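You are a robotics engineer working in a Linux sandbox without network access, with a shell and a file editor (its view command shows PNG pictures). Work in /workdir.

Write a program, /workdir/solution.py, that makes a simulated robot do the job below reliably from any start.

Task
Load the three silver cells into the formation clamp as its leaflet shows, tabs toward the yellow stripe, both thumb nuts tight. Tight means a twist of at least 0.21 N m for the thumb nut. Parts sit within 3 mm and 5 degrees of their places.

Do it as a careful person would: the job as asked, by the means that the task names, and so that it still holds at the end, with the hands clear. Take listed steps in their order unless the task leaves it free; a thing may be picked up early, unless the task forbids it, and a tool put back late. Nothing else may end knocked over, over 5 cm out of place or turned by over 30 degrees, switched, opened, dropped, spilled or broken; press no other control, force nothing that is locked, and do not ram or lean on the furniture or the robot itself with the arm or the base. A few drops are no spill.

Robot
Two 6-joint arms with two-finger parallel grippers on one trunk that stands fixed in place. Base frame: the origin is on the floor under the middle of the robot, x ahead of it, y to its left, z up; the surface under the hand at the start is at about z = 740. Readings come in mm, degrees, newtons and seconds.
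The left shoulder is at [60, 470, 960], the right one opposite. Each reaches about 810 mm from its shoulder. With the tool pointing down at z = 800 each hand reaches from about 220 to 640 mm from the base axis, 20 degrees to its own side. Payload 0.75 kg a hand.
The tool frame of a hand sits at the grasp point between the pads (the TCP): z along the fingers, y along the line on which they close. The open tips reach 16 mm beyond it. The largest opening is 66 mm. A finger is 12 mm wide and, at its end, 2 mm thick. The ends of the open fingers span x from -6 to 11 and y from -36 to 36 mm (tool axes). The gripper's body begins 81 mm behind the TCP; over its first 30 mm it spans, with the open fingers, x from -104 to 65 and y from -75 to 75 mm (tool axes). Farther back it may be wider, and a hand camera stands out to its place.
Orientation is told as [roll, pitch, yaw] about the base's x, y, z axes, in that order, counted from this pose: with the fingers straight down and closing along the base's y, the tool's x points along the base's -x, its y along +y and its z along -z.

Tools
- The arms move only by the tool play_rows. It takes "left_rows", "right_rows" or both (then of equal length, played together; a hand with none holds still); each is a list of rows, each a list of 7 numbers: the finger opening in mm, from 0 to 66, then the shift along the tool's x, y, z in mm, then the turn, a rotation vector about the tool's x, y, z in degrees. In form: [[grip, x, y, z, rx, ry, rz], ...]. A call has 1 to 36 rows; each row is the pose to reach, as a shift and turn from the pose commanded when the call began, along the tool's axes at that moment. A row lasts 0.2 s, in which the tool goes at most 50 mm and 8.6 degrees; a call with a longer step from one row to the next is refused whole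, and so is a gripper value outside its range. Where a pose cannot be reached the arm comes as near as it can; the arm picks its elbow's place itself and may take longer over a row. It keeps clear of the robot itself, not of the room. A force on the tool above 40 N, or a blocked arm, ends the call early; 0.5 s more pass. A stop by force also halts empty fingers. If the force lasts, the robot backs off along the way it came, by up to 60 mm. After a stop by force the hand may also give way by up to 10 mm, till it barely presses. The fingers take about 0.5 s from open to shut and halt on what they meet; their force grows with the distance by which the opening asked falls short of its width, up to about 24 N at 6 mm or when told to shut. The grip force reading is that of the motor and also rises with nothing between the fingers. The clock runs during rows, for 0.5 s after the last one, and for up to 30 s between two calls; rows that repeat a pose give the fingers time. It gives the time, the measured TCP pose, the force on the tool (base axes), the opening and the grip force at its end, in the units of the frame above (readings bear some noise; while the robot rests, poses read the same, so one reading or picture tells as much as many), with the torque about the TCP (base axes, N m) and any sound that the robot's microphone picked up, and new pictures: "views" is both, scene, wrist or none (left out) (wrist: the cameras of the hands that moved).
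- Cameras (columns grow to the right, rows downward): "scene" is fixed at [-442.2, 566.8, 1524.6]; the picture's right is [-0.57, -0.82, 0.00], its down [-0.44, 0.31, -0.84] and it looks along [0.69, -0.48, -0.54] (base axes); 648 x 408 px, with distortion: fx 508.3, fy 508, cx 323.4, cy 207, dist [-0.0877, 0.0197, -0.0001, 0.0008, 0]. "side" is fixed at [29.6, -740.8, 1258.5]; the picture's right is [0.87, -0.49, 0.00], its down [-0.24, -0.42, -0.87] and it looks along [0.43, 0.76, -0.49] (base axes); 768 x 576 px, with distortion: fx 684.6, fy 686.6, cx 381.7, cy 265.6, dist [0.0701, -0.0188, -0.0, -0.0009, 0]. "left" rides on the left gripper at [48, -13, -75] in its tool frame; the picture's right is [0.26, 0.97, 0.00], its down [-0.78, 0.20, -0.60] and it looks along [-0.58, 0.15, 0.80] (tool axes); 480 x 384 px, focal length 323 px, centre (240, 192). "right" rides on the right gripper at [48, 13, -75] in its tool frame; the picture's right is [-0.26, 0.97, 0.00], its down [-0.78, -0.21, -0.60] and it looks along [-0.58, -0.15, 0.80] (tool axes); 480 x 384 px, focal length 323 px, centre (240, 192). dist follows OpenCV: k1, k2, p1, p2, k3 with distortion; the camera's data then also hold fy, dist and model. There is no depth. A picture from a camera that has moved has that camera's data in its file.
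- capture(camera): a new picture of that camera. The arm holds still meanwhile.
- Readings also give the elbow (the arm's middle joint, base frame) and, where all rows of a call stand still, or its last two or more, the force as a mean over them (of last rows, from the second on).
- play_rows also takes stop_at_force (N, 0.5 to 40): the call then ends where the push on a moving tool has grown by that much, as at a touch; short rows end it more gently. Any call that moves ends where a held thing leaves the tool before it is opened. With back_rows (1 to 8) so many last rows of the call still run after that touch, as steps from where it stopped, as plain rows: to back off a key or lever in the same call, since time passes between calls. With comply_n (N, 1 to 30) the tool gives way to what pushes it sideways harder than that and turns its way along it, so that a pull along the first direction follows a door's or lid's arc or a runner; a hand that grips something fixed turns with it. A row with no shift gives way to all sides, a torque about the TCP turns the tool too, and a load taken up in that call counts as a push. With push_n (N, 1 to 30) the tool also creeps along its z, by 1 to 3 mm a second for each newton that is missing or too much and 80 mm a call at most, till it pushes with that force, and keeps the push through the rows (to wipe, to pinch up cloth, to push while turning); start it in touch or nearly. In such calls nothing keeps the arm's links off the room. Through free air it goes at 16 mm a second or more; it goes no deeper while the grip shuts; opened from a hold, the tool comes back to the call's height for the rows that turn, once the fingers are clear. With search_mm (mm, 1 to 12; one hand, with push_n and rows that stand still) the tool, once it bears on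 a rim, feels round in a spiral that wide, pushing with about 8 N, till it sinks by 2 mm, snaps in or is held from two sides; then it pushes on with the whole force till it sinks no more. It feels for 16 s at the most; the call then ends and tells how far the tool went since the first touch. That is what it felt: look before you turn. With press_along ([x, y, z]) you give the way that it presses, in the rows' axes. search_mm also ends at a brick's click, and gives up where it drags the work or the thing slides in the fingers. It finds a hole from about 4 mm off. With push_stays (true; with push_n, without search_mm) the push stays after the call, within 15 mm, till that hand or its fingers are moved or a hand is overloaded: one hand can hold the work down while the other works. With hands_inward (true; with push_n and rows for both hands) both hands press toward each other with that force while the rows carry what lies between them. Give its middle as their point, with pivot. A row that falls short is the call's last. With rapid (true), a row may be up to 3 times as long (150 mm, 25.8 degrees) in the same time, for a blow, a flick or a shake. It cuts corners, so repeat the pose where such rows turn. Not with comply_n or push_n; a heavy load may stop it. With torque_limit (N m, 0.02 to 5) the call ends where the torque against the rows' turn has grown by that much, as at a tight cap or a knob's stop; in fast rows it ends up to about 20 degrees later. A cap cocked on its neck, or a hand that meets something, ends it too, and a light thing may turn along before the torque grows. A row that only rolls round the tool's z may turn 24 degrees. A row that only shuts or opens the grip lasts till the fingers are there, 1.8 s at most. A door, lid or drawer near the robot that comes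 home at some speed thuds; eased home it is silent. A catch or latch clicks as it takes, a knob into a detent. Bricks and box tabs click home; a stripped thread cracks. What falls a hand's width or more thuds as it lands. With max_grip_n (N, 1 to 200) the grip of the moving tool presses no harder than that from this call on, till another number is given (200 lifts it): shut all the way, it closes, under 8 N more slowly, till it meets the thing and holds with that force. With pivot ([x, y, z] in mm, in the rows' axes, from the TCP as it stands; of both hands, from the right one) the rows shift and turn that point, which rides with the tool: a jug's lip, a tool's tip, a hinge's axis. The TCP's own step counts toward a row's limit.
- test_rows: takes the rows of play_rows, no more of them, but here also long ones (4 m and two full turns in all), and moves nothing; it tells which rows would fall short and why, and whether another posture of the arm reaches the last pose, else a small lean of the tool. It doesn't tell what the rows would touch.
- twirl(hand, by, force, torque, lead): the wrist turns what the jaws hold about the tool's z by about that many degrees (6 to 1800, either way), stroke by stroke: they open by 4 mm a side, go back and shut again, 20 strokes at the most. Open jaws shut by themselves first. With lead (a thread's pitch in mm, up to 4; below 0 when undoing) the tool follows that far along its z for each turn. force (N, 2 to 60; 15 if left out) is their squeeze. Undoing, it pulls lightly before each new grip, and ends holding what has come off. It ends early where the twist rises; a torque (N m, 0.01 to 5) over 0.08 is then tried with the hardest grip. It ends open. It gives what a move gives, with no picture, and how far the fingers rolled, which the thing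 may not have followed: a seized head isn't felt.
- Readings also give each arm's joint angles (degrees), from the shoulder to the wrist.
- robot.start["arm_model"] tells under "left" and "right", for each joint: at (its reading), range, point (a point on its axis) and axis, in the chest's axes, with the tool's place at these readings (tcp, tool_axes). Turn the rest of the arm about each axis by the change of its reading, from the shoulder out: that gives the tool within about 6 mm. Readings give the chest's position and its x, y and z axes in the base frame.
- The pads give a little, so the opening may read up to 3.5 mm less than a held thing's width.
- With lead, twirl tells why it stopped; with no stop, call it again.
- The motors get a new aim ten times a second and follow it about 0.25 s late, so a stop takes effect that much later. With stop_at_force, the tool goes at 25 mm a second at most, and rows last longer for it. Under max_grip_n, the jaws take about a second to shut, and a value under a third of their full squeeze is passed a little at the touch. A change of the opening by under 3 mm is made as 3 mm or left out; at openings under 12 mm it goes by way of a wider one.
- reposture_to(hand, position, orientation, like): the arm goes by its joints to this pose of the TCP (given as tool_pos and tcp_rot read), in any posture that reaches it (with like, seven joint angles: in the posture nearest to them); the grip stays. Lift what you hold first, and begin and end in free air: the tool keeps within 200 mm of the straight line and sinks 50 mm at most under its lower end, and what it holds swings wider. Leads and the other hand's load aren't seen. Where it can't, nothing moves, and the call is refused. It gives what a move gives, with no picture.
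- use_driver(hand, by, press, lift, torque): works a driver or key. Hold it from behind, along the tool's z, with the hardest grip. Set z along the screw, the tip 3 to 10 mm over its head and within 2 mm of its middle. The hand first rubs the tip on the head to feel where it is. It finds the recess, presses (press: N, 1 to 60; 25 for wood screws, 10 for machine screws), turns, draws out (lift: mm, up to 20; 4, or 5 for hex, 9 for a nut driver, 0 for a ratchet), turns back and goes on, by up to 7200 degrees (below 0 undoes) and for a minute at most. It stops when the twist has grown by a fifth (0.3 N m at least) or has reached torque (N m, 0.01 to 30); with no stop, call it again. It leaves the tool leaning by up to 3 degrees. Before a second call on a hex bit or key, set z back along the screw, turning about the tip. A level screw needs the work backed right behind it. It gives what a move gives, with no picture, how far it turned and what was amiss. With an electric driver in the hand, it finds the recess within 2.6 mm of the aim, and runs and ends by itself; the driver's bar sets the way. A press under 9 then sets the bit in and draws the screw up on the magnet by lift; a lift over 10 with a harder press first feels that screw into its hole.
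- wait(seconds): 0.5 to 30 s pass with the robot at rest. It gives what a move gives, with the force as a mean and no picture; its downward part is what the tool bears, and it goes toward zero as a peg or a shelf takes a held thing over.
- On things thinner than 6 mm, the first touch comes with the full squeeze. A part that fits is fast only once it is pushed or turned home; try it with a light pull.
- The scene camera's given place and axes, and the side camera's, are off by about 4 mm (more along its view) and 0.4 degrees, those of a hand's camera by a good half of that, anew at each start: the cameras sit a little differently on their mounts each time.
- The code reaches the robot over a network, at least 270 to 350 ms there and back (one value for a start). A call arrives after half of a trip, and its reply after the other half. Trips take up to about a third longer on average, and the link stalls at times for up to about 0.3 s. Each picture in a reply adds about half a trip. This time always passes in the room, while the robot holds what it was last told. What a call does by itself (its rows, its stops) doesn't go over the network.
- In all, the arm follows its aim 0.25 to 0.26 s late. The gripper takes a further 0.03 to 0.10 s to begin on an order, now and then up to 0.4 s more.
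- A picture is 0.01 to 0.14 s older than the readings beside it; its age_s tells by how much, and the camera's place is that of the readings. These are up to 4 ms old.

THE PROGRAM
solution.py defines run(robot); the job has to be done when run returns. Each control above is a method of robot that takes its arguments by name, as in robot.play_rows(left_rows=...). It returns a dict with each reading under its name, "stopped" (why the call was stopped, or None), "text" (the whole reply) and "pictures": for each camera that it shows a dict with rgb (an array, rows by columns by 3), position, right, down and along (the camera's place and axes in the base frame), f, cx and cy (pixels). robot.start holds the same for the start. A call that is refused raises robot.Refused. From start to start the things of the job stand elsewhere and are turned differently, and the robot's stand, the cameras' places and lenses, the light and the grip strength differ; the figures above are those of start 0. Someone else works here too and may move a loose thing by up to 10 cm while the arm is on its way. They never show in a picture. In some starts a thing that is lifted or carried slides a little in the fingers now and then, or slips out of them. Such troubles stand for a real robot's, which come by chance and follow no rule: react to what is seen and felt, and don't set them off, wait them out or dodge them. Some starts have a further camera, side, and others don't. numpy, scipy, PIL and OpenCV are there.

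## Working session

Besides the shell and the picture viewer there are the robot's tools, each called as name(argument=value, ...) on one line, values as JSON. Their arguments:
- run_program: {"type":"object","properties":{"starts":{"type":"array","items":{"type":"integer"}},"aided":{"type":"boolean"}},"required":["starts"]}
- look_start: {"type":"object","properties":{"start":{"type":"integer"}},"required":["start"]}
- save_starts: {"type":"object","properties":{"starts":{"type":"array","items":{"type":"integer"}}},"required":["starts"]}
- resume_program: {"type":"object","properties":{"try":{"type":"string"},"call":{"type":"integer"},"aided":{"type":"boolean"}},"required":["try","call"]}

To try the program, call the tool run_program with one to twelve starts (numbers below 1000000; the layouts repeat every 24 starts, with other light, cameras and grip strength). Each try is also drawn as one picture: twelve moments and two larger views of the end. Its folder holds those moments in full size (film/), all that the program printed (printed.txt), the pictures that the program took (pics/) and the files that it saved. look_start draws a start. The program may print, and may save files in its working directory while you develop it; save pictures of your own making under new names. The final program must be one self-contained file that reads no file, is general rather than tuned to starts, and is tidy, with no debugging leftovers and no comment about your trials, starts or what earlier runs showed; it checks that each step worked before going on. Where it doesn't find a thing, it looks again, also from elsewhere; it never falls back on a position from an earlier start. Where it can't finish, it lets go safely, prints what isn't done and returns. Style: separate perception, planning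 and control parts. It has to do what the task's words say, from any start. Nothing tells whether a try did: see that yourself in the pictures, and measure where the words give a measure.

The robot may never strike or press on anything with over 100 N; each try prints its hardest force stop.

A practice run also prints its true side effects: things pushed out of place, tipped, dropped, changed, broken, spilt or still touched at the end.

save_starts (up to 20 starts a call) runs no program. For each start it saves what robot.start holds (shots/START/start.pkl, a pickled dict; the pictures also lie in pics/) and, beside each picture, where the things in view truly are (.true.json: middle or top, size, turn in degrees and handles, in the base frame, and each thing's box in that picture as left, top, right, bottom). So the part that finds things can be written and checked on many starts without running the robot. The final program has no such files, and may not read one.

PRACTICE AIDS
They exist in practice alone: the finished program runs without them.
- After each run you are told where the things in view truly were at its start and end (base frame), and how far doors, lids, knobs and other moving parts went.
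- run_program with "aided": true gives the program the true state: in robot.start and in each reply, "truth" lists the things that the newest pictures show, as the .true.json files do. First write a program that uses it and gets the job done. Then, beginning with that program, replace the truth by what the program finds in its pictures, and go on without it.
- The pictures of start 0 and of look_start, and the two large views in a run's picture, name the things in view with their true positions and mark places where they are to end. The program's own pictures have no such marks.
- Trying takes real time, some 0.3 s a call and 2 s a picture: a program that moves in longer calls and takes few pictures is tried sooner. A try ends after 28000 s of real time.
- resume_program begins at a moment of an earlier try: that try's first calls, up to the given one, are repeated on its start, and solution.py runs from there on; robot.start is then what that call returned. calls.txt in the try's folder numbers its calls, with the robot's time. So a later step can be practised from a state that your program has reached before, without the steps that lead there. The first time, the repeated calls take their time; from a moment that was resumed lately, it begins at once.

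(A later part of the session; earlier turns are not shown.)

```bash
cd /workdir && cat src/d_calibration.py src/e_scene.py src/f_kinematics.py
```

```text
# ======================================================================
# Perception: where a hand truly is
# ======================================================================


def tool_reading(reply, side):
    spin = Rotation.from_euler("xyz", reply[side + "_tcp_rot"], degrees=True).as_matrix()
    return pose(reply[side + "_tool_pos"], spin @ FINGERS_DOWN)


def camera_reading(picture):
    axes = np.array([picture["right"], picture["down"], picture["along"]], float).T
    return pose(picture["position"], orthonormal(axes))


class Calibration:
    """Kalman filter that takes an arm's readings to the tool's true pose in the kit's frame.

    The state holds six joint offsets, then nudges of the arm's stand, of the hand on the
    wrist, and a remainder that fades as the hand travels.
    """
    REMAINDER = np.r_[[0.6] * 3, np.radians([0.12] * 3)]
    FADING_LENGTH = 120.0

    def __init__(self, kinematics, mount):
        self.kinematics, self.mount = kinematics, mount
        self.restart(np.eye(4))

    def restart(self, stand):
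        """Begins anew from a rough pose of the robot's base in the kit's frame."""
        self.stand, self.state, self.last = stand, np.zeros(24), None
        self.covariance = np.diag(np.r_[
            np.radians([0.7, 0.7, 0.9, 2.5, 2, 3]), [35, 35, 7], np.radians([0.7, 0.7, 4]),
            [1] * 3, np.radians([0.7] * 3), self.REMAINDER] ** 2)

    def travel(self, reading):
        """Lets the remainder fade over the way since the last reading."""
        if self.last is not None:
            shift, degrees = gap(reading, self.last)
            keep = np.r_[np.ones(18), np.full(6, np.exp(-(shift + 2 * degrees) / self.FADING_LENGTH))]
            self.state *= keep
            self.covariance *= np.outer(keep, keep)
            self.covariance[18:, 18:] += np.diag((1 - keep[18:] ** 2) * self.REMAINDER ** 2)
        self.last = reading

    def base(self, state=None):
        """The robot's base, as this arm has it, in the kit's frame."""
        shoulder = self.kinematics.shoulder
        nudge = (self.state if state is None else state)[6:12]
        return self.stand @ nudged(pose(shoulder), nudge) @ pose(-shoulder)

    def true_tool(self, reading, state=None):
        offsets, _, hand, remainder = (self.state if state is None else state).reshape(4, 6)
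        arm = self.kinematics
        joints = arm.joints(reading)
        tool = arm.tool(joints + np.degrees(offsets)) @ inverse(arm.tool(joints)) @ reading
        return nudged(self.base(state) @ tool @ nudged(np.eye(4), hand), remainder)

    def joints_for(self, tools):
        """The joint readings at which the tool is truly at those poses."""
        offsets, _, hand, _ = self.state.reshape(4, 6)
        bare = inverse(self.base()) @ tools @ inverse(nudged(np.eye(4), hand))
        return self.kinematics.joints(bare) - np.degrees(offsets)

    def predict_camera(self, reading):
        """The camera's pose, that pose's covariance, and its slopes against the state."""
        camera = self.true_tool(reading) @ self.mount
        slopes = np.array([difference(self.true_tool(reading, self.state + step) @ self.mount, camera)
                           for step in 1e-5 * np.eye(24)]).T / 1e-5
        spread = slopes @ self.covariance @ slopes.T + np.linalg.inv(information(0.2, 0.04))
        return camera, spread, slopes

    def correct(self, prediction, camera, covariance):
        """Takes in the camera pose that a picture gave when fitted from that prediction."""
        expected, spread, slopes = prediction
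        gain = self.covariance @ slopes.T @ np.linalg.inv(spread)
        self.state += gain @ difference(camera, expected)
        self.covariance -= gain @ (spread - covariance) @ gain.T
        self.covariance = (self.covariance + self.covariance.T) / 2


# ======================================================================
# Perception: what is where
# ======================================================================


class Scene:
    """The kit board, the clamp's base and the parts found so far, in the kit's frame."""
    UNREST = np.linalg.inv(information((0.3, 0.3, 0.05), (0.03, 0.03, 0.2)))
    IN_HAND = information((3, 0.8, 2.5), (1.5, 6, 1.5))
    ON_BOARD = information((6, 6, 0.1), (0.05, 0.05, 2))

    def __init__(self):
        self.board = Thing("board", np.eye(4))
        self.base = Thing("base", np.eye(4), self.ON_BOARD)
        self.parts, self.last_seen, self.colours = [], [], {}
        self.ground = Relief([self.board]).heights

    @property
    def things(self):
        return [self.board, self.base] + self.parts

    def relief(self, *without):
        return Relief([thing for thing in self.things[1:] if thing not in without], self.ground)

    def missing(self, kind):
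        return KINDS[kind].count - sum(part.kind == kind for part in self.parts)

    @property
    def incomplete(self):
        return any(self.missing(kind) for kind in KINDS)

    @property
    def mounted(self):
        return [self.base] + [part for part in self.parts if part.placed]

    @property
    def clamp_lost(self):
        """Whether the last picture should have shown the clamp, and did not."""
        expected, matched = np.sum([(thing.expected, thing.matched) for thing in self.mounted], 0)
        return expected > 60 and matched < 0.15 * expected

    def forget(self, parts):
        self.parts = [part for part in self.parts if part not in parts]
        self.last_seen += [part.pose[:3, 3] * (1, 1, 0) for part in parts]

    def view(self, arm, picture, camera):
        cover = finger_cover(picture, arm.calibration.mount, arm.opening)
        return View(picture, camera, self.colours[arm.side], cover)

    def find_kit(self, arm, picture, colour):
        """Starts an arm's calibration from a picture of the kit; tells if it showed the kit."""
        self.colours[arm.side], calibration = colour, arm.calibration
        view = self.view(arm, picture, arm.reading @ calibration.mount)
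        grid = np.insert(np.mgrid[100:900:3, -600:600:3].transpose(1, 2, 0), 2, BOARD_HEIGHT, 2)
        score, frame = best_outline([view], [BASE, STRIPE], grid.astype(float), [])
        calibration.restart(self.base.pose @ inverse(frame))
        prediction = calibration.predict_camera(arm.reading)
        view.camera, base = prediction[0], Thing("base", self.base.pose)
        covariances = fit_poses([view], [base], [base], np.linalg.inv(prediction[1]), (18, 12, 6, 3))
        if score < 0.25 or base.agreement < 0.6 or base.matched < 150:
            return False
        calibration.correct(prediction, view.camera, 4 * covariances[0])
        self.observe(arm, picture)
        return True

    def find_clamp(self, views):
        """Finds the clamp's base anew by its stripe, and moves what is on it along."""
        loose = [part for part in self.parts if not part.placed]
        yaws = yaw_of(self.base.pose) + np.arange(-45, 46, 3)
        fits = []
        for guess in (self.base.pose, best_outline(views, [STRIPE], SEARCH_GRID, loose, yaws)[1]):
            base, *load = (Thing(thing.kind, guess @ inverse(self.base.pose) @ thing.pose) for thing in self.mounted)
            base.firmness = self.ON_BOARD
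            covariance = fit_poses(views, [base], [base] + load + loose, reaches=(12, 6, 3))[1]
            fits.append((base.agreement, base.pose @ inverse(self.base.pose), covariance))
        _, shift, covariance = max(fits, key=lambda fit: fit[0])
        for thing in self.mounted:
            thing.pose = shift @ thing.pose
        self.base.firmness = np.linalg.inv(covariance + 9 * self.UNREST)

    def follow_held(self, arm, view):
        """Finds how the part in the hand lies in it, and masks it out of the view."""
        part, tool = arm.held, view.camera @ inverse(arm.calibration.mount)
        part.pose = tool @ arm.hold
        lever = np.eye(6)
        lever[:3, 3:] = np.cross(apply(tool, PINCH) - part.pose[:3, 3], np.eye(3))
        lever = np.kron(np.eye(2), tool[:3, :3].T) @ lever
        part.firmness = lever.T @ self.IN_HAND @ lever
        fit_poses([view], [part], self.things, reaches=(14, 7, 4, 2.5))
        arm.hold = inverse(tool) @ part.pose
        view.covered = view.covered | widened(view.silhouette([part]), 3)

    def observe(self, arm, picture):
        """Brings the camera, the arm's calibration and the parts in view into agreement."""
        prediction = arm.calibration.predict_camera(arm.reading)
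        camera, spread, _ = prediction
        view = self.view(arm, picture, camera)
        if arm.held is not None:
            self.follow_held(arm, view)
        doubt = np.degrees(np.sqrt(np.trace(spread[3:, 3:])))
        reaches = (26, 18, 12, 6, 3) if doubt > 0.8 else (10, 5, 2.5)
        resting = [thing for thing in self.things[1:] if thing is not arm.held]
        before = [part.pose for part in resting]
        trusted = resting
        for last in (False, True):
            covariances = fit_poses([view], [self.board] + trusted, [self.board] + resting,
                                    np.linalg.inv(spread), reaches)
            agreeing = [part for part in trusted if part.agreement > 0.4 or part.matched < 4]
            if last or len(agreeing) == len(trusted):
                break
            trusted, view.camera = agreeing, camera
            for part, frame in zip(resting, before):
                part.pose = frame
        for part, covariance in zip(trusted, covariances[2:]):
            if part.matched >= 8:
                part.firmness = np.linalg.inv(covariance + self.UNREST)
        for part in resting:
            if part.placed and (part not in trusted or part.matched < 30):
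                part.pose = self.base.pose @ inverse(before[0]) @ part.pose
        arm.calibration.correct(prediction, view.camera, covariances[0])
        arm.read(arm.reply)
        return view

    def discover(self, views):
        """Looks in the views for the parts that are not known yet."""
        for kind in KINDS:
            while self.missing(kind) and not KINDS[kind].round:
                part = find_flat_part(views, kind, self.things, self.relief())
                if part is None:
                    break
                self.parts.append(part)
        kinds = [kind for kind in KINDS if KINDS[kind].round and self.missing(kind)]
        spots = yellow_spots(views, self.things)[:8] if kinds else []
        found = [find_round_part(views, spot, kinds, self.things, self.relief()) for spot in spots]
        for score, part in sorted(found, key=lambda pair: -pair[0]):
            apart = all(gap(part.pose, other.pose)[0] > 17 for other in self.parts)
            if score > 0.5 and apart and self.missing(part.kind):
                self.parts.append(part)


# ======================================================================
# Planning: the arms' kinematics
# ======================================================================

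MOVING_JOINTS = [0, 1, 3, 4, 5, 6]


class Kinematics:
    """Forward and inverse kinematics of one arm with a spherical wrist (angles in degrees)."""

    def __init__(self, start, side):
        model = start["arm_model"][side]
        chest = pose(start["chest position"], orthonormal(np.array(start["chest axes"]).T))
        self.limits = np.array(model["range"])[MOVING_JOINTS]
        self.points = apply(chest, np.array(model["point"])[MOVING_JOINTS])
        self.axes = unit(np.array(model["axis"])[MOVING_JOINTS]) @ chest[:3, :3].T
        self.home = chest @ pose(model["tcp"], orthonormal(np.array(model["tool_axes"]).T))
        self.home, self.axes, self.points = self.chain(-np.array(model["at"])[MOVING_JOINTS])
        self.shoulder, elbow, wrist = self.points[[1, 2, 4]]
        self.hand_length = np.linalg.norm(self.home[:3, 3] - wrist)
        self.links = np.linalg.norm([elbow - self.shoulder, wrist - elbow], axis=1)
        self.outward = unit(np.cross(self.axes[1], UP))
        self.slopes = [np.arctan2(link @ UP, link @ self.outward)
                       for link in (elbow - self.shoulder, wrist - elbow)]
        roll, bend = self.axes[3], self.axes[4]
        self.wrist_axes = orthonormal(np.array([roll, bend, np.cross(roll, bend)]).T)

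    def chain(self, joints):
        """The tool's pose, and each joint's axis and a point on it."""
        moved, axes, points = np.eye(4), [], []
        for axis, point, spin in zip(self.axes, self.points, turn(self.axes, joints)):
            axes.append(moved[:3, :3] @ axis)
            points.append(apply(moved, point))
            moved = moved @ pose(point - spin @ point, spin)
        return moved @ self.home, np.array(axes), np.array(points)

    def tool(self, joints):
        return self.chain(joints)[0]

    def jacobian(self, joints, offset):
        """Nudge of a frame that rides at that offset from the TCP, for a degree of each joint."""
        tool, axes, points = self.chain(joints)
        return np.radians(np.vstack([np.cross(axes, apply(tool, offset) - points).T, axes.T]))

    def wrist(self, tool):
        return tool[..., :3, 3] - self.hand_length * tool[..., :3, 2]

    def slack(self, joints):
        """How much farther the arm could stretch from these joint angles."""
        bend = np.maximum(np.radians(joints[..., 2]) + self.slopes[0] - self.slopes[1], 0)
        return self.links.sum() * (1 - np.cos(bend / 2))

    def joints(self, tool):
        """Joint angles for poses, elbow up; as stretched as can be where they are too far."""
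        wrist = self.wrist(tool) - self.shoulder
        upper, fore = self.links
        span = np.clip(np.linalg.norm(wrist, axis=-1), 1.0, upper + fore - 1e-3)
        heading = np.arctan2(np.cross(self.outward, wrist) @ self.axes[0], wrist @ self.outward)
        rise = np.arctan2(wrist[..., 2], np.hypot(wrist[..., 0], wrist[..., 1]))
        lift = np.arccos(np.clip((upper ** 2 + span ** 2 - fore ** 2) / (2 * upper * span), -1, 1))
        dip = np.arccos(np.clip((fore ** 2 + span ** 2 - upper ** 2) / (2 * fore * span), -1, 1))
        shoulder, forearm = self.slopes[0] - rise - lift, self.slopes[1] - rise + dip
        undone = (rotation(-forearm[..., None] * self.axes[1])
                  @ rotation(-heading[..., None] * self.axes[0]))
        rest = self.wrist_axes.T @ undone @ tool[..., :3, :3] @ self.home[:3, :3].T @ self.wrist_axes
        sense = np.sign(self.axes[5] @ self.axes[3])
        return np.degrees(np.stack([
            heading, shoulder, forearm - shoulder, np.arctan2(rest[..., 1, 0], -rest[..., 2, 0]),
            np.arccos(np.clip(rest[..., 0, 0], -1, 1)),
            sense * np.arctan2(rest[..., 0, 1], rest[..., 0, 2])], -1))
```

```bash
cd /workdir && cat src/g_planner.py
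```

```text
# ======================================================================
# Planning: paths and viewpoints
# ======================================================================

LEAST_SLACK = 7.0
LEAST_ROOM = (8, 2.5, 8, 8, 8, 12)


def hand_skin(opening):
    """Points on the hand, in tool axes."""
    out = [BODY_SKIN]
    for side in (-1, 1):
        corners = finger_corners(opening, side)
        for upper, lower in zip(corners, corners[1:]):
            for share in np.linspace(0, 1, 1 + int((lower[0, 2] - upper[0, 2]) / 5), endpoint=False):
                ring = (lower + share * (upper - lower))[[0, 1, 3, 2]]
                out += [ring, (ring + np.roll(ring, 1, 0)) / 2]
    return np.vstack(out)


BODY_SKIN = surface_points([Prism(rectangle(x0, x1, y0, y1), z0, z1)
                            for (x0, y0, z0), (x1, y1, z1) in HAND_BOXES], 11.0)


def hand_pose(position, yaw, lean=0.0):
    """The tool pointing down, its camera on the -x side at yaw 0, leaning about its closing axis."""
    return pose(position, turn(UP, yaw) @ turn(Y_AXIS, lean) @ FINGERS_DOWN)


def within_reach(arm, tool):
    """The pose, drawn toward the arm's shoulder as far as it must be."""
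    toward = unit((apply(arm.calibration.base(), arm.kinematics.shoulder) - tool[:3, 3]) * (1, 1, 0))
    choices = pose(np.arange(0, 400, 2)[:, None] * toward) @ tool
    return choices[np.argmax(arm.kinematics.slack(arm.calibration.joints_for(choices)) > LEAST_SLACK - 2)]


def sweep(arm, start, goal):
    """Poses from one to another: the wrist goes straight, and the hand turns the way its joints allow."""
    spin = Rotation.from_matrix(goal[:3, :3] @ start[:3, :3].T).as_quat()
    yaw = (np.degrees(2 * np.arctan2(spin[2], spin[3])) + 180) % 360 - 180
    tilt = rotation_vector(turn(UP, -yaw) @ goal[:3, :3] @ start[:3, :3].T)
    shares = np.linspace(0, 1, 25)
    wrists = np.linspace(arm.kinematics.wrist(start), arm.kinematics.wrist(goal), len(shares))
    ways = []
    for way in (yaw, yaw - np.copysign(360, yaw)):
        axes = turn(UP, way * shares) @ rotation(tilt * shares[:, None]) @ start[:3, :3]
        ways.append(pose(wrists + arm.kinematics.hand_length * axes[:, :, 2], axes))
    return min(ways, key=lambda way: np.abs(np.diff(arm.calibration.joints_for(way), axis=0)).sum())


def path(arm, goal, relief):
    """Joint angles that take the hand, and what it holds, up, over everything, and down to a pose."""
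    start, skin = arm.tool, hand_skin(arm.grip if arm.held is None else arm.opening)
    if arm.held is not None:
        skin = np.vstack([skin, apply(arm.hold, SKINS[arm.held.kind][::5])])
    across = sweep(arm, start, goal)
    points = [apply(tool, skin) for tool in across]
    needed = [tool[2, 3] + (relief.under(spots, 14) + 16 - spots[:, 2]).max()
              for tool, spots in zip(across, points)]
    across[:, 2, 3] = np.maximum(across[:, 2, 3], max(needed))
    tools = [*np.linspace(start, across[0], 6)[1:], *across[1:-1], *np.linspace(across[-1], goal, 6)]
    joints = arm.calibration.joints_for(np.array([within_reach(arm, tool) for tool in tools]))
    return np.clip(joints, *(arm.kinematics.limits + (1, -1)).T)


def strain(arm, tools, rise, care=1.0):
    """How awkward poses are for an arm that also has to rise from them; infinite where it can't."""
    cost, (low, high) = 0, arm.kinematics.limits.T
    for height in (0, rise):
        joints = arm.calibration.joints_for(raised(tools, height))
        slack, room = arm.kinematics.slack(joints), np.minimum(joints - low, high - joints)
        possible = (slack > LEAST_SLACK) & (room > LEAST_ROOM).all(-1) & (joints[..., 4] > 15)
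        cost = np.maximum(cost, np.where(possible, (np.maximum(40 - slack, 0) / 16) ** 2, np.inf))
    lean = np.degrees(np.arccos(np.clip(-tools[..., 2, 2], -1, 1)))
    gaze = np.degrees(np.arccos(np.clip(-tools[..., 2, :3] @ arm.calibration.mount[:3, 2], -1, 1)))
    return np.where(lean < 56, care * (cost + (lean / 22) ** 2 + (np.maximum(gaze - 38, 0) / 14) ** 2), np.inf)


def crowding(tools, opening, relief):
    """How close the hand comes to things in each of some poses; infinite where it meets one."""
    skin, costs = hand_skin(opening), [np.zeros(0)]
    margin = np.clip(0.2 * (PINCH[2] - skin[:, 2]) - 4, -4, 5)
    for first in range(0, len(tools), 500):
        some = tools[first:first + 500]
        points = skin @ some[:, :3, :3].transpose(0, 2, 1) + some[:, None, :3, 3]
        meets, grazes = ((points[..., 2] - margin < relief.under(points, radius)) for radius in (2, 6))
        costs.append(np.where(meets.any(1), np.inf, grazes.any(1) + 3.0 * grazes[:, margin > 4].any(1)))
    return np.concatenate(costs)


def viewpoints(arms, point, relief, distance=170):
    """(arm, pose) pairs that show a point, the easiest first and each from another side."""
    found = []
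    for arm in arms:
        for yaw in range(0, 360, 45):
            tools = np.array([hand_pose(point, yaw, lean) for lean in range(-10, 41, 10)])
            tools = tools @ pose(-apply(arm.calibration.mount, (0, -0.15 * distance, distance)))
            costs = strain(arm, tools, 30) + crowding(raised(tools, -20), FULL_OPENING, relief)
            found.append((costs.min(), arm, tools[costs.argmin()]))
    return [(arm, tool) for cost, arm, tool in sorted(found, key=lambda row: row[0]) if cost < np.inf]


def stroke_for(arms, point):
    """The arm, its first pose and the arc for the easiest clockwise strokes about a point."""
    options = []
    for arm, lean in product(arms, range(-28, 29, 2)):
        tools = np.array([hand_pose(point, yaw, lean) @ pose(-PINCH) for yaw in range(0, -360, -15)])
        costs = strain(arm, tools, 20)
        for arc in range(45, 241, 15):
            worst = np.max([np.roll(costs, -n) for n in range(arc // 15 + 1)], 0)
            options.append((worst.min() + 200 / arc + abs(lean) * arc / 900, arm, tools[worst.argmin()], arc))
    cost, *stroke = min(options, key=lambda option: option[0])
    return stroke if cost < np.inf else None


# ======================================================================
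# Planning: grasps, and relays where one grasp won't do
# ======================================================================

FINGER_GAP = 7.0
RELAY_COST = 5.0
FAILURE_COST = 3.0
FIRST_STROKE = 60


@dataclass(frozen=True, eq=False)
class Grasp:
    """An arm with a grip, and the tool's pose in the part's frame."""
    arm: object
    grip: Grip
    tool: np.ndarray

    def resembles(self, other):
        return self.arm is other.arm and self.grip == other.grip and gap(self.tool, other.tool)[1] < 7


@dataclass
class Move:
    """One hand takes a part to its place or to a relay.

    The hand comes down in the pose approach, in the frame that the part has as source.
    """
    cost: float
    part: Thing
    grasp: Grasp
    source: np.ndarray
    approach: np.ndarray
    opening: float
    destination: np.ndarray
    final: bool


def grasps(arms, kind):
    spec = KINDS[kind]
    leans = range(-104, 105, 8) if kind == "spring" else range(-44, 45, 4)
    return [Grasp(arm, grip, raised(hand_pose(grip.point, grip.yaw + side, lean) @ pose(spec.depth * UP - PINCH),
                                    0 if spec.round else 3 * abs(np.sin(np.radians(lean)))))
            for arm in arms for grip in spec.grips for side in ((0,) if spec.round else (0, 180))
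            for lean in leans]


def skews(kind):
    """(yaw, roll, pitch) by which the hand may be off a grasp, since the part gives way.

    Closing the fingers undoes yaw and roll; a round part undoes pitch when it is set down.
    """
    if KINDS[kind].round:
        return [(yaw, 0, pitch) for yaw in (0, -15, 15, -30, 30) for pitch in (0, -12, 12, -24, 24)
                if kind == "spring" and abs(pitch) < 20 or kind == "nut" and not yaw]
    return [(yaw, roll, 0) for yaw in (0, -8, 8, -16, 16, -24, 24) for roll in (0, -4, 4)]


def skewing(tools, yaw, roll, pitch):
    """The motions that turn hands about their finger tips by a skew."""
    closing, tips = tools[:, :3, 1], tools[:, :3, :3] @ PINCH + tools[:, :3, 3]
    axes = turn(UP, yaw) @ turn(np.cross(UP, closing), roll) @ turn(closing, pitch)
    return pose(tips, axes) @ pose(-tips)


def symmetries(kind):
    """The turns that leave a part looking the same."""
    yaws = np.arange(0, 360, 15 if KINDS[kind].round else 180 if kind == "bar" else 360)
    return pose(axes=turn(UP, yaws))


def pinched(hold, grasp):
    """A part's pose in the tool's frame once the pads have centred it and squared it up."""
    across, point = grasp.tool[:3, 1], apply(hold, grasp.grip.point)
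    axes = swing(hold[:3, :3] @ across, Y_AXIS) @ hold[:3, :3]
    return pose(point * (1, 0, 1) - axes @ grasp.grip.point, axes)


def footprint(kind):
    outline = SHAPES[kind][0].outline
    return np.vstack([np.insert(along_outline(outline * size, 8)[0], 2, 0, 1) for size in (1, 0.5)])


def free_spots(kind, relief):
    """Poses in which a part can lie on the kit board, clear of everything else."""
    spacing, yaws = (35, [0]) if KINDS[kind].round else (14, range(0, 360, 15))
    places = np.mgrid[-165:140:spacing, -295:301:spacing, 0:1].reshape(3, -1).T
    spots = []
    for yaw in yaws:
        points = places[:, None] + footprint(kind) @ turn(UP, yaw).T
        free = relief.under(points, 10).max(1) < 0.5
        borne = (BOARD.depth_at(points) > 3).mean(1) > (0.99 if KINDS[kind].round else 0.8)
        spots.append(pose(places[free & borne], turn(UP, yaw)))
    spots = np.concatenate(spots)
    return spots[np.random.default_rng(0).permutation(len(spots))[:900]]


class Router:
    """Finds the cheapest series of grasps that takes a part to its place.

    Costs are tabled by station (its place, then the free spots) and by grasp, each for the
    best of the part's symmetries.
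    """

    def __init__(self, arms, scene, part, goal, failed=()):
        self.part, self.kind, self.goal = part, part.kind, goal
        self.here, self.elsewhere = scene.relief(), scene.relief(part)
        self.arms, self.grasps = arms, grasps(arms, part.kind)
        self.tools = np.array([grasp.tool for grasp in self.grasps])
        self.sides = np.array([arms.index(grasp.arm) for grasp in self.grasps])
        self.grip_costs = np.array([grasp.grip.cost + FAILURE_COST * sum(map(grasp.resembles, failed))
                                    for grasp in self.grasps])
        self.openings = np.array([grasp.grip.width + 2 * FINGER_GAP for grasp in self.grasps])
        self.turns = symmetries(part.kind)

    def rate(self, tools, relief=None, rise=45, care=1.0, wider=0.0):
        """Costs of hand poses, whose last index is the grasp's; with a relief, of crowding too."""
        costs = np.full(tools.shape[:-2], np.inf)
        for side, arm in enumerate(self.arms):
            chosen = (self.sides == side) & (tools[..., 2, 2] < -0.5)
            costs[chosen] = strain(arm, tools[chosen], rise, care)
        for opening in set(self.openings) if relief else ():
            chosen = (self.openings == opening) & (costs < 40)
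            costs[chosen] += crowding(tools[chosen], min(opening + wider, FULL_OPENING), relief)
        return np.where(costs < 40, costs, np.inf)

    def hands(self, frame):
        return (frame @ self.turns)[:, None] @ self.tools

    def picks(self, skew):
        """For each grasp with a skew: its cost, the part's pose as taken, the hand's, its opening."""
        yaw, roll, pitch = skew
        sources = self.part.pose @ self.turns
        if self.kind == "spring":
            sources = np.concatenate([sources, sources @ pose(KINDS["spring"].height * UP, turn(X_AXIS, 180))])
        tools, wider = sources[:, None] @ self.tools, 0.3 * abs(yaw)
        motions = skewing(tools.reshape(-1, 4, 4), *skew).reshape(tools.shape)
        costs = self.rate(motions @ tools, self.here, wider=wider)
        best, each = costs.argmin(0), np.arange(len(self.grasps))
        costs, motions = costs[best, each], motions[best, each]
        if yaw:
            swung = np.array([apply(motion @ self.part.pose, thinned(SKINS[self.kind], 300)) for motion in motions])
            costs[(self.elsewhere.under(swung, 2) > swung[..., 2] + 5).any(1)] = np.inf
        costs += self.grip_costs + (abs(yaw) / 4 + abs(roll) + abs(pitch) / 8)
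        return costs, sources[best], motions @ tools[best, each], self.openings + wider

    def onward(self, spots, finish):
        """For each grasp, the cost of going on by way of relays, and the spots on that way."""
        cost, ways = np.full(len(finish), np.inf), [[]] * len(finish)
        for _ in range(3):
            leaving = spots + np.minimum(finish, cost) + self.grip_costs
            via = spots + leaving.min(1, keepdims=True) + RELAY_COST
            ways = [[spot] + ([] if finish[grasp] <= cost[grasp] else ways[grasp])
                    for spot, grasp in ((spot, leaving[spot].argmin()) for spot in via.argmin(0))]
            cost = via.min(0)
        return cost, ways

    def move(self, cost, pick, index, destination, final):
        _, sources, tools, openings = pick
        return Move(cost, self.part, self.grasps[index], sources[index], inverse(sources[index]) @ tools[index],
                    min(openings[index], FULL_OPENING), destination, final)

    def spot_for(self, grasp):
        """The free spot at which a grasp can best set the part down, or None."""
        index = np.flatnonzero((self.sides == self.arms.index(grasp.arm))
                               & (self.tools == grasp.tool).all((1, 2)))[0]
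        places = free_spots(self.kind, self.elsewhere)[:300]
        costs = np.array([self.rate(self.hands(place))[:, index] for place in places])
        for spot in costs.min(1).argsort()[:20]:
            costs = self.rate(self.hands(places[spot]), self.elsewhere)[:, index]
            if costs.min() < np.inf:
                return places[spot] @ self.turns[costs.argmin()]
        return None

    def first_move(self):
        """The first move of the best way, or None where there is no way."""
        ends = self.rate(self.hands(self.goal), self.elsewhere, POST_TOP + 15 - self.goal[2, 3], care=2)
        if self.kind == "nut":
            ends = np.max([np.roll(ends, n, 0) for n in range(FIRST_STROKE // 15 + 1)], 0)
        finish = np.where([grasp.grip.final for grasp in self.grasps], ends.min(0), np.inf)
        options, best = [], None
        for skew in skews(self.kind):
            options.append(self.picks(skew))
            totals = options[-1][0] + finish
            if not skew[2] and totals.min() < (best.cost if best else np.inf):
                index = totals.argmin()
                best = self.move(totals[index], options[-1], index,
                                 self.goal @ self.turns[ends[:, index].argmin()], True)
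            if best and best.cost < RELAY_COST + 1:
                return best
        places = free_spots(self.kind, self.elsewhere)
        spots = np.array([self.rate(self.hands(place)).min(0) for place in places])
        starts, checked = np.array([option[0] for option in options]), {}
        while len(places):
            cost, ways = self.onward(spots, finish)
            option, index = np.unravel_index((starts + cost).argmin(), starts.shape)
            total = starts[option, index] + cost[index]
            if total >= (best.cost if best else np.inf):
                break
            if all(spot in checked for spot in ways[index]):
                spot = ways[index][0]
                return self.move(total, options[option], index, places[spot] @ self.turns[checked[spot][index]], False)
            for spot in ways[index]:
                costs = self.rate(self.hands(places[spot]), self.elsewhere)
                spots[spot], checked[spot] = costs.min(0), costs.argmin(0)
        return best
```

```bash
cd /workdir && cat src/h_arm.py src/i_worker.py
```

```text
# ======================================================================
# Control: moving one arm
# ======================================================================


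class Setback(Exception):
    """A step did not work, but may on another attempt."""


class Halt(Setback):
    """A move ended before its last row."""


class Arm:
    """Moves one hand to true poses, allowing for the sag and friction of its joints."""

    # Degrees by which a joint's command lies beyond its reading at rest, and the width of the
    # band about that within which its friction holds it still. Both are learnt anew on the way.
    SAG = np.array([0, -1.1, -0.6, 0, 0, 0])
    PLAY = np.array([0.55, 1.4, 0.6, 0.16, 0.26, 0.6])
    EASING = np.array([0.88, 0.94, 0.98, 1.0])

    def __init__(self, robot, side):
        self.robot, self.side = robot, side
        self.sign = 1 if side == "left" else -1
        self.kinematics = Kinematics(robot.start, side)
        self.reply = robot.start
        self.reading = tool_reading(robot.start, side)
        self.nominal_mount = inverse(self.reading) @ camera_reading(robot.start["pictures"][side])
        self.calibration = Calibration(self.kinematics, self.nominal_mount)
        self.reset_command()
        self.grip, self.squeeze = FULL_OPENING, None
        self.held, self.hold, self.slipped = None, None, False

    @property
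    def tool(self):
        return self.calibration.true_tool(self.reading)

    @property
    def opening(self):
        return self.reply[self.side + "_gripper_width"]

    @property
    def twist(self):
        """The torque with which the last joint turns the hand clockwise, its own friction included."""
        return -float(np.dot(self.reply[self.side + "_wrist_torque"], self.reading[:3, 2]))

    @property
    def joints(self):
        return self.kinematics.joints(self.reading)

    @property
    def lead(self):
        return self.command - self.joints

    def reset_command(self):
        """Takes the command to be that of the arm at rest, as it is after a stop."""
        self.command = self.joints + self.SAG
        self.lower, self.upper = self.SAG - self.PLAY / 2, self.SAG + self.PLAY / 2

    def read(self, reply):
        self.reply, self.reading = reply, tool_reading(reply, self.side)
        self.calibration.travel(self.reading)
        if self.held is not None:
            self.held.pose = self.tool @ self.hold
        return reply

    def picture(self):
        return self.robot.capture(camera=self.side)["pictures"][self.side]

    def play(self, commands, **options):
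        """Commands a series of joint angles, one a row, in one call; tells what stopped it."""
        origin = inverse(self.kinematics.tool(self.command))
        steps = [origin @ self.kinematics.tool(command) for command in commands]
        rows = [[float(self.grip), *step[:3, 3].tolist(),
                 *np.degrees(rotation_vector(step[:3, :3])).tolist()] for step in steps]
        try:
            reply = self.read(self.robot.play_rows(**{self.side + "_rows": rows}, **options))
        except self.robot.Refused as refusal:
            raise Setback(f"a move was refused: {refusal}") from refusal
        stopped = reply["stopped"] or ("out of reach" in reply["text"] and "out of reach")
        self.command = commands[-1]
        if stopped:
            self.reset_command()
        if stopped and "left the tool" in stopped:
            self.slipped = True
            raise Setback(f"something slipped out of the {self.side} hand")
        return stopped

    def learn(self, moved):
        """Takes the leads, after the joints turned by so much in free air, for their bands' edges."""
        lead, least, most = self.lead, 0.5 * self.PLAY, 1.8 * self.PLAY
        rising, falling = (moved > 0.12) | (lead > self.upper), (moved < -0.12) | (lead < self.lower)
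        self.upper = self.upper + 0.7 * rising * (lead - self.upper)
        self.lower = self.lower + 0.7 * falling * (lead - self.lower)
        width = np.clip(self.upper - self.lower, least, most)
        self.lower = np.where(rising, self.upper - width, self.lower)
        self.upper = self.lower + width

    def follow(self, route, speed=30.0, free=True, **options):
        """Goes through a list of joint angles at up to that many mm a row, easing in and out."""
        route = np.array([self.joints] + list(route))
        tools = [self.kinematics.tool(joints) for joints in route]
        legs = [gap(a, b) for a, b in zip(tools, tools[1:])]
        marks = np.r_[0, np.cumsum([max(mm, 5 * degrees, 1e-4) / speed for mm, degrees in legs])]
        pace = np.r_[0.5, np.ones(int(np.ceil(marks[-1]))), 0.4, 0.05, 0.02]
        stations = np.r_[0, np.cumsum(pace)] * marks[-1] / pace.sum()
        path = np.array([np.interp(stations, marks, column) for column in route.T]).T
        lead, commands = self.lead, []
        for before, here in zip(path, path[1:]):
            lead = np.clip(lead + 5 * (here - before), self.lower, self.upper)
            commands.append(here + lead)
        for first in range(0, len(commands), 34):
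            stopped = self.play(commands[first:first + 34], **options)
            if stopped:
                raise Halt(f"the {self.side} arm was stopped: {stopped}")
        if free and gap(tools[0], tools[-1])[0] > 90:
            drift = 0.7 * (self.lead - lead)
            self.lower, self.upper = self.lower + drift, self.upper + drift
        elif free:
            self.learn(self.joints - route[0])

    def slopes(self, frame):
        """Nudge, in the kit's axes, of a frame that rides with the tool, for a degree of each joint."""
        into = np.kron(np.eye(2), self.calibration.base()[:3, :3])
        return into @ self.kinematics.jacobian(self.joints, frame[:3, 3])

    def turns_for(self, frame, step, shoulders=(0, 1)):
        """The joint turns that nudge a frame by a small step, and the play to take up before.

        The waist and shoulder stick, so the wrist stands in for them at the price of a slight
        tilt where they would have to reverse.
        """
        lead = self.lead
        scale = np.r_[0.4, 0.4, 0.6, np.radians([1.0, 1.0, 0.25])]
        slopes, wanted = self.slopes(frame) / scale[:, None], step / scale
        effort = np.diag([6.0, 1.0, 0.5, 0.1, 0.1, 0.1])
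        options = []
        for waist, shoulder in product((0, 1), shoulders):
            used = slopes * (waist, shoulder, 1, 1, 1, 1)
            turns = np.linalg.solve(used.T @ used + effort, used.T @ wanted)
            play = np.where(turns > 0, np.maximum(self.upper - lead, 0),
                            np.minimum(self.lower - lead, 0)) * (np.abs(turns) > 0.04)
            cost = np.sum((wanted - used @ turns) ** 2) + turns @ effort @ turns + 3 * np.abs(play[:2]).sum()
            options.append((cost, turns, play * (0.8, 0.85, 0.6, 0, 0, 0.5)))
        return min(options, key=lambda option: option[0])[1:]

    def trim(self, frame, step, pressing=False):
        """Nudges a frame that rides with the tool by a small step."""
        before, turns = self.joints, sum(self.turns_for(frame, step))
        shares = np.r_[np.linspace(0, self.EASING[0], 2 + int(np.abs(turns).max() / 1.2))[1:-1], self.EASING]
        if not self.play(self.command + turns * shares[:, None]) and not pressing:
            self.learn(self.joints - before)

    def feel(self, frame, target, sway, rows=24):
        """Lowers a frame slowly toward a target while the wrist circles it by up to sway mm."""
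        turns, play = self.turns_for(frame, self.correction(frame, target), shoulders=(1,))
        wrist = np.vstack([np.zeros((3, 2)), np.linalg.pinv(self.slopes(frame)[[0, 1, 5], 3:])[:, :2]])
        commands = []
        for n in range(1, rows + 1):
            circling = sway * np.sin(np.pi * n / rows) * np.array([np.cos(1.1 * n), np.sin(1.1 * n)])
            commands.append(self.command + play * min(1, n / 3) + turns * min(1, 1.6 * n / rows)
                            + wrist @ circling)
        self.play(commands)

    def seek(self, radius):
        """Presses down lightly and feels round for a hole."""
        down = self.kinematics.tool(self.command)[:3, :3].T @ -UP
        self.play([self.command] * 3, push_n=4, search_mm=radius, press_along=down.tolist())
        self.reset_command()

    def correction(self, frame, target):
        """The step that takes a frame to its target, less the share that is mere scatter."""
        step = difference(target, self.tool @ frame)
        step[:3] -= 0.4 * shortened(step[:3], 1.2)
        return step

    def glide(self, goal, speed=15.0, free=True):
        """Takes the tool straight to a pose close by."""
        start = self.tool
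        step = difference(goal, start)
        joints = self.calibration.joints_for(np.array([nudged(start, step * n / 6) for n in range(7)]))
        self.follow(self.joints + joints[1:] - joints[0], speed, free)

    def circling(self, centre, degrees, drop):
        """Joint angles that turn the hand about the vertical through a point."""
        shares = np.linspace(0, 1, 25)
        spins = pose(centre - drop * shares[:, None] * UP, turn(UP, degrees * shares)) @ pose(-centre)
        joints = self.calibration.joints_for(spins @ self.tool)
        return self.joints + joints[1:] - joints[0]

    def screw(self, centre, degrees, speed, **options):
        """Turns what the hand grips clockwise; tells how far, and if a torque limit ended the turn."""
        before = self.tool
        try:
            self.follow(self.circling(centre, -degrees, PITCH * degrees / 360), speed, False, **options)
            resisted = False
        except Halt as halt:
            if "torque" not in str(halt):
                raise
            resisted = True
        return -yaw_of(turn(UP, degrees / 2) @ self.tool[:3, :3] @ before[:3, :3].T) + degrees / 2, resisted

    def idle_twist(self):
        """The twist that is read when the empty hand turns in free air."""
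        rolls = self.kinematics.joints(self.kinematics.tool(self.command) @ pose(axes=turn(UP, np.arange(0, 19, 3))))
        twists = []
        for first in (1, 3, 5):
            self.play(rolls[[first, first + 1, first + 1]])
            twists.append(self.twist)
        self.play(rolls[[4, 2, 0]])
        return np.mean(twists)

    def rise(self, height, direction=UP, free=True):
        self.glide(within_reach(self, pose(height * direction) @ self.tool), free=free)

    def miss(self, frame, target, span):
        """How far sideways a frame that rides with the tool is off its target, out to a span."""
        step = difference(target, self.tool @ frame)
        swing_out = np.cross(step[3:], span * target[:3, 1])
        return max(np.linalg.norm((step[:3] + side * swing_out)[:2]) for side in (-1, 1))

    def align(self, frame, target, span, tolerance, tries=7, pressing=False):
        """Trims until a frame that rides with the tool is near its target; tells if it is."""
        for n in range(tries + 1):
            step = self.correction(frame, target)
            if self.miss(frame, target, span) < tolerance * (1 + n / 10) and abs(step[2]) < 2:
                return True
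            if n < tries:
                self.trim(frame, step, pressing)
        return False

    def sink(self, frame, target, near=1.0, push=5.0):
        """Lowers a frame till it is near a target or held up; tells how many mm above it it stays."""
        owed = 0.0
        for _ in range(6):
            height = (self.tool @ frame)[2, 3]
            if height - target[2, 3] < near or owed > 0.8 * push:
                break
            step = self.correction(frame, target)
            step[2] = max(step[2] - 0.7, owed - push)
            self.trim(frame, step, pressing=True)
            owed = max(0.0, owed - step[2] - height + (self.tool @ frame)[2, 3])
        return (self.tool @ frame)[2, 3] - target[2, 3]

    def relax(self):
        """Takes back what the command lies beyond the joints' friction."""
        lead = self.lead
        eased = np.clip(lead, self.lower - 0.15, self.upper + 0.15)
        if np.abs(eased - lead).max() > 0.1:
            self.play([self.joints + eased] * 2)

    def set_grip(self, opening, squeeze=200, rows=3):
        self.grip = float(np.clip(opening, 0, FULL_OPENING))
        options = {} if squeeze == self.squeeze else {"max_grip_n": squeeze}
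        self.squeeze = squeeze
        return self.play([self.command] * rows, **options)


# ======================================================================
# Control: looking about
# ======================================================================

# Poses as (x, y, z, yaw, lean): the first two lists in the robot's frame for the left arm and mirrored
# for the right one, the others in the kit's frame.
PARKED = (300, 380, 1020, 0, 0)
OVERVIEWS = [(320, 110, 1075, -25, 14), (290, 70, 1090, -8, 0), (330, 30, 1020, -40, 10), (330, 200, 1050, 20, 10)]
SURVEY = {
    "right": [(-110, -330, 190, 80), (-190, -130, 190, 0), (-20, -130, 200, -90), (-50, -360, 190, 10),
              (-210, -300, 220, 0)],
    "left": [(-90, 330, 190, -80), (-200, 40, 200, 0), (-20, 120, 200, 90), (-190, 260, 220, 0)],
}


class Lookout:
    """Both arms and what is known of the scene."""

    def __init__(self, robot):
        self.robot, self.scene = robot, Scene()
        self.arms = [Arm(robot, "right"), Arm(robot, "left")]
        self.clamp_doubted = False

    def go_uncalibrated(self, arm, x, y, z, yaw, lean):
        arm.follow([arm.kinematics.joints(hand_pose((x, arm.sign * y, z), arm.sign * yaw, lean))])

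    def park(self, arm):
        x, y, z, yaw, _ = PARKED
        goal = arm.calibration.base() @ hand_pose((x, arm.sign * y, z), yaw)
        if gap(arm.tool, goal)[0] > 40:
            arm.follow(path(arm, goal, self.scene.relief(arm.held)))

    def travel(self, arm, goal):
        """Takes a hand to a pose, with the other one out of its way."""
        for other in self.arms:
            if other is not arm:
                self.park(other)
        arm.follow(path(arm, goal, self.scene.relief(arm.held)))

    def look(self, arm):
        """Takes a picture; parts that are not where they were are looked for in it."""
        view = self.scene.observe(arm, arm.picture())
        self.clamp_doubted |= self.scene.clamp_lost
        gone = [part for part in self.scene.parts if part is not arm.held and not part.placed
                and part.expected > 40 and part.agreement < 0.2]
        if gone:
            self.scene.forget(gone)
            self.scene.discover([view])
        return view

    def inspect(self, point, views=1, distance=170, first=0):
        """Looks at a point from that many sides."""
        for arm, tool in viewpoints(self.arms, point, self.scene.relief(), distance)[first:first + views]:
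            self.travel(arm, tool)
            yield self.look(arm)

    def find_clamp(self):
        """Looks at the clamp from afar, in case that it has shifted."""
        self.scene.find_clamp(list(self.inspect(apply(self.scene.base.pose, (-40, 0, 20)), views=3, distance=280)))
        self.clamp_doubted = False

    def find_kit(self, arm):
        """Finds the kit board, and the camera's place on the hand, with one arm."""
        for overview in OVERVIEWS:
            self.go_uncalibrated(arm, *overview)
            picture = arm.picture()
            colour = board_colour(picture)
            if colour is None:
                continue
            shots = [(picture, arm.opening), (self.robot.start["pictures"][arm.side], arm.opening)]
            arm.calibration.mount = mount_from_fingers(shots, arm.nominal_mount, colour)
            if self.scene.find_kit(arm, picture, colour):
                return
        raise Setback("the clamp and its kit board were not found")

    def sweep_kit(self, arm, shift=(0, 0, 0), twist=0):
        """An arm's views of its half of the kit."""
        views = []
        for x, y, z, yaw in SURVEY[arm.side]:
            self.travel(arm, pose(shift) @ hand_pose((x, y, z), yaw + twist))
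            views.append(self.look(arm))
        return views

    def examine(self, views):
        """Finds missing parts in the views, with a closer look at yellow spots that stay unexplained."""
        self.scene.discover(views)
        for spot in yellow_spots(views, self.scene.things)[:3]:
            if self.scene.missing("spring") or self.scene.missing("nut"):
                self.scene.discover(views + list(self.inspect(spot, views=2, distance=150)))

    def survey(self):
        """Calibrates both arms against the kit board and finds the parts."""
        views = []
        for arm in self.arms:
            self.go_uncalibrated(arm, *PARKED)
        for arm in self.arms:
            self.find_kit(arm)
            views += self.sweep_kit(arm)
            self.park(arm)
        self.scene.discover(views)
        self.scene.ground = np.maximum(self.scene.ground, foreign_heights(views, self.scene.things))
        self.examine(views)

    def search(self):
        """Looks for missing parts: where things were last seen, then all over, also from elsewhere."""
        while self.scene.last_seen:
            place = self.scene.last_seen.pop()
            if self.scene.incomplete:
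                self.examine(list(self.inspect(place, views=2, distance=260)))
        for shift, twist in (((0, 0, 0), 0), ((-25, 30, 30), 30), ((15, -30, 30), -30)):
            if self.scene.incomplete:
                self.examine([view for arm in self.arms for view in self.sweep_kit(arm, shift, twist)])
```

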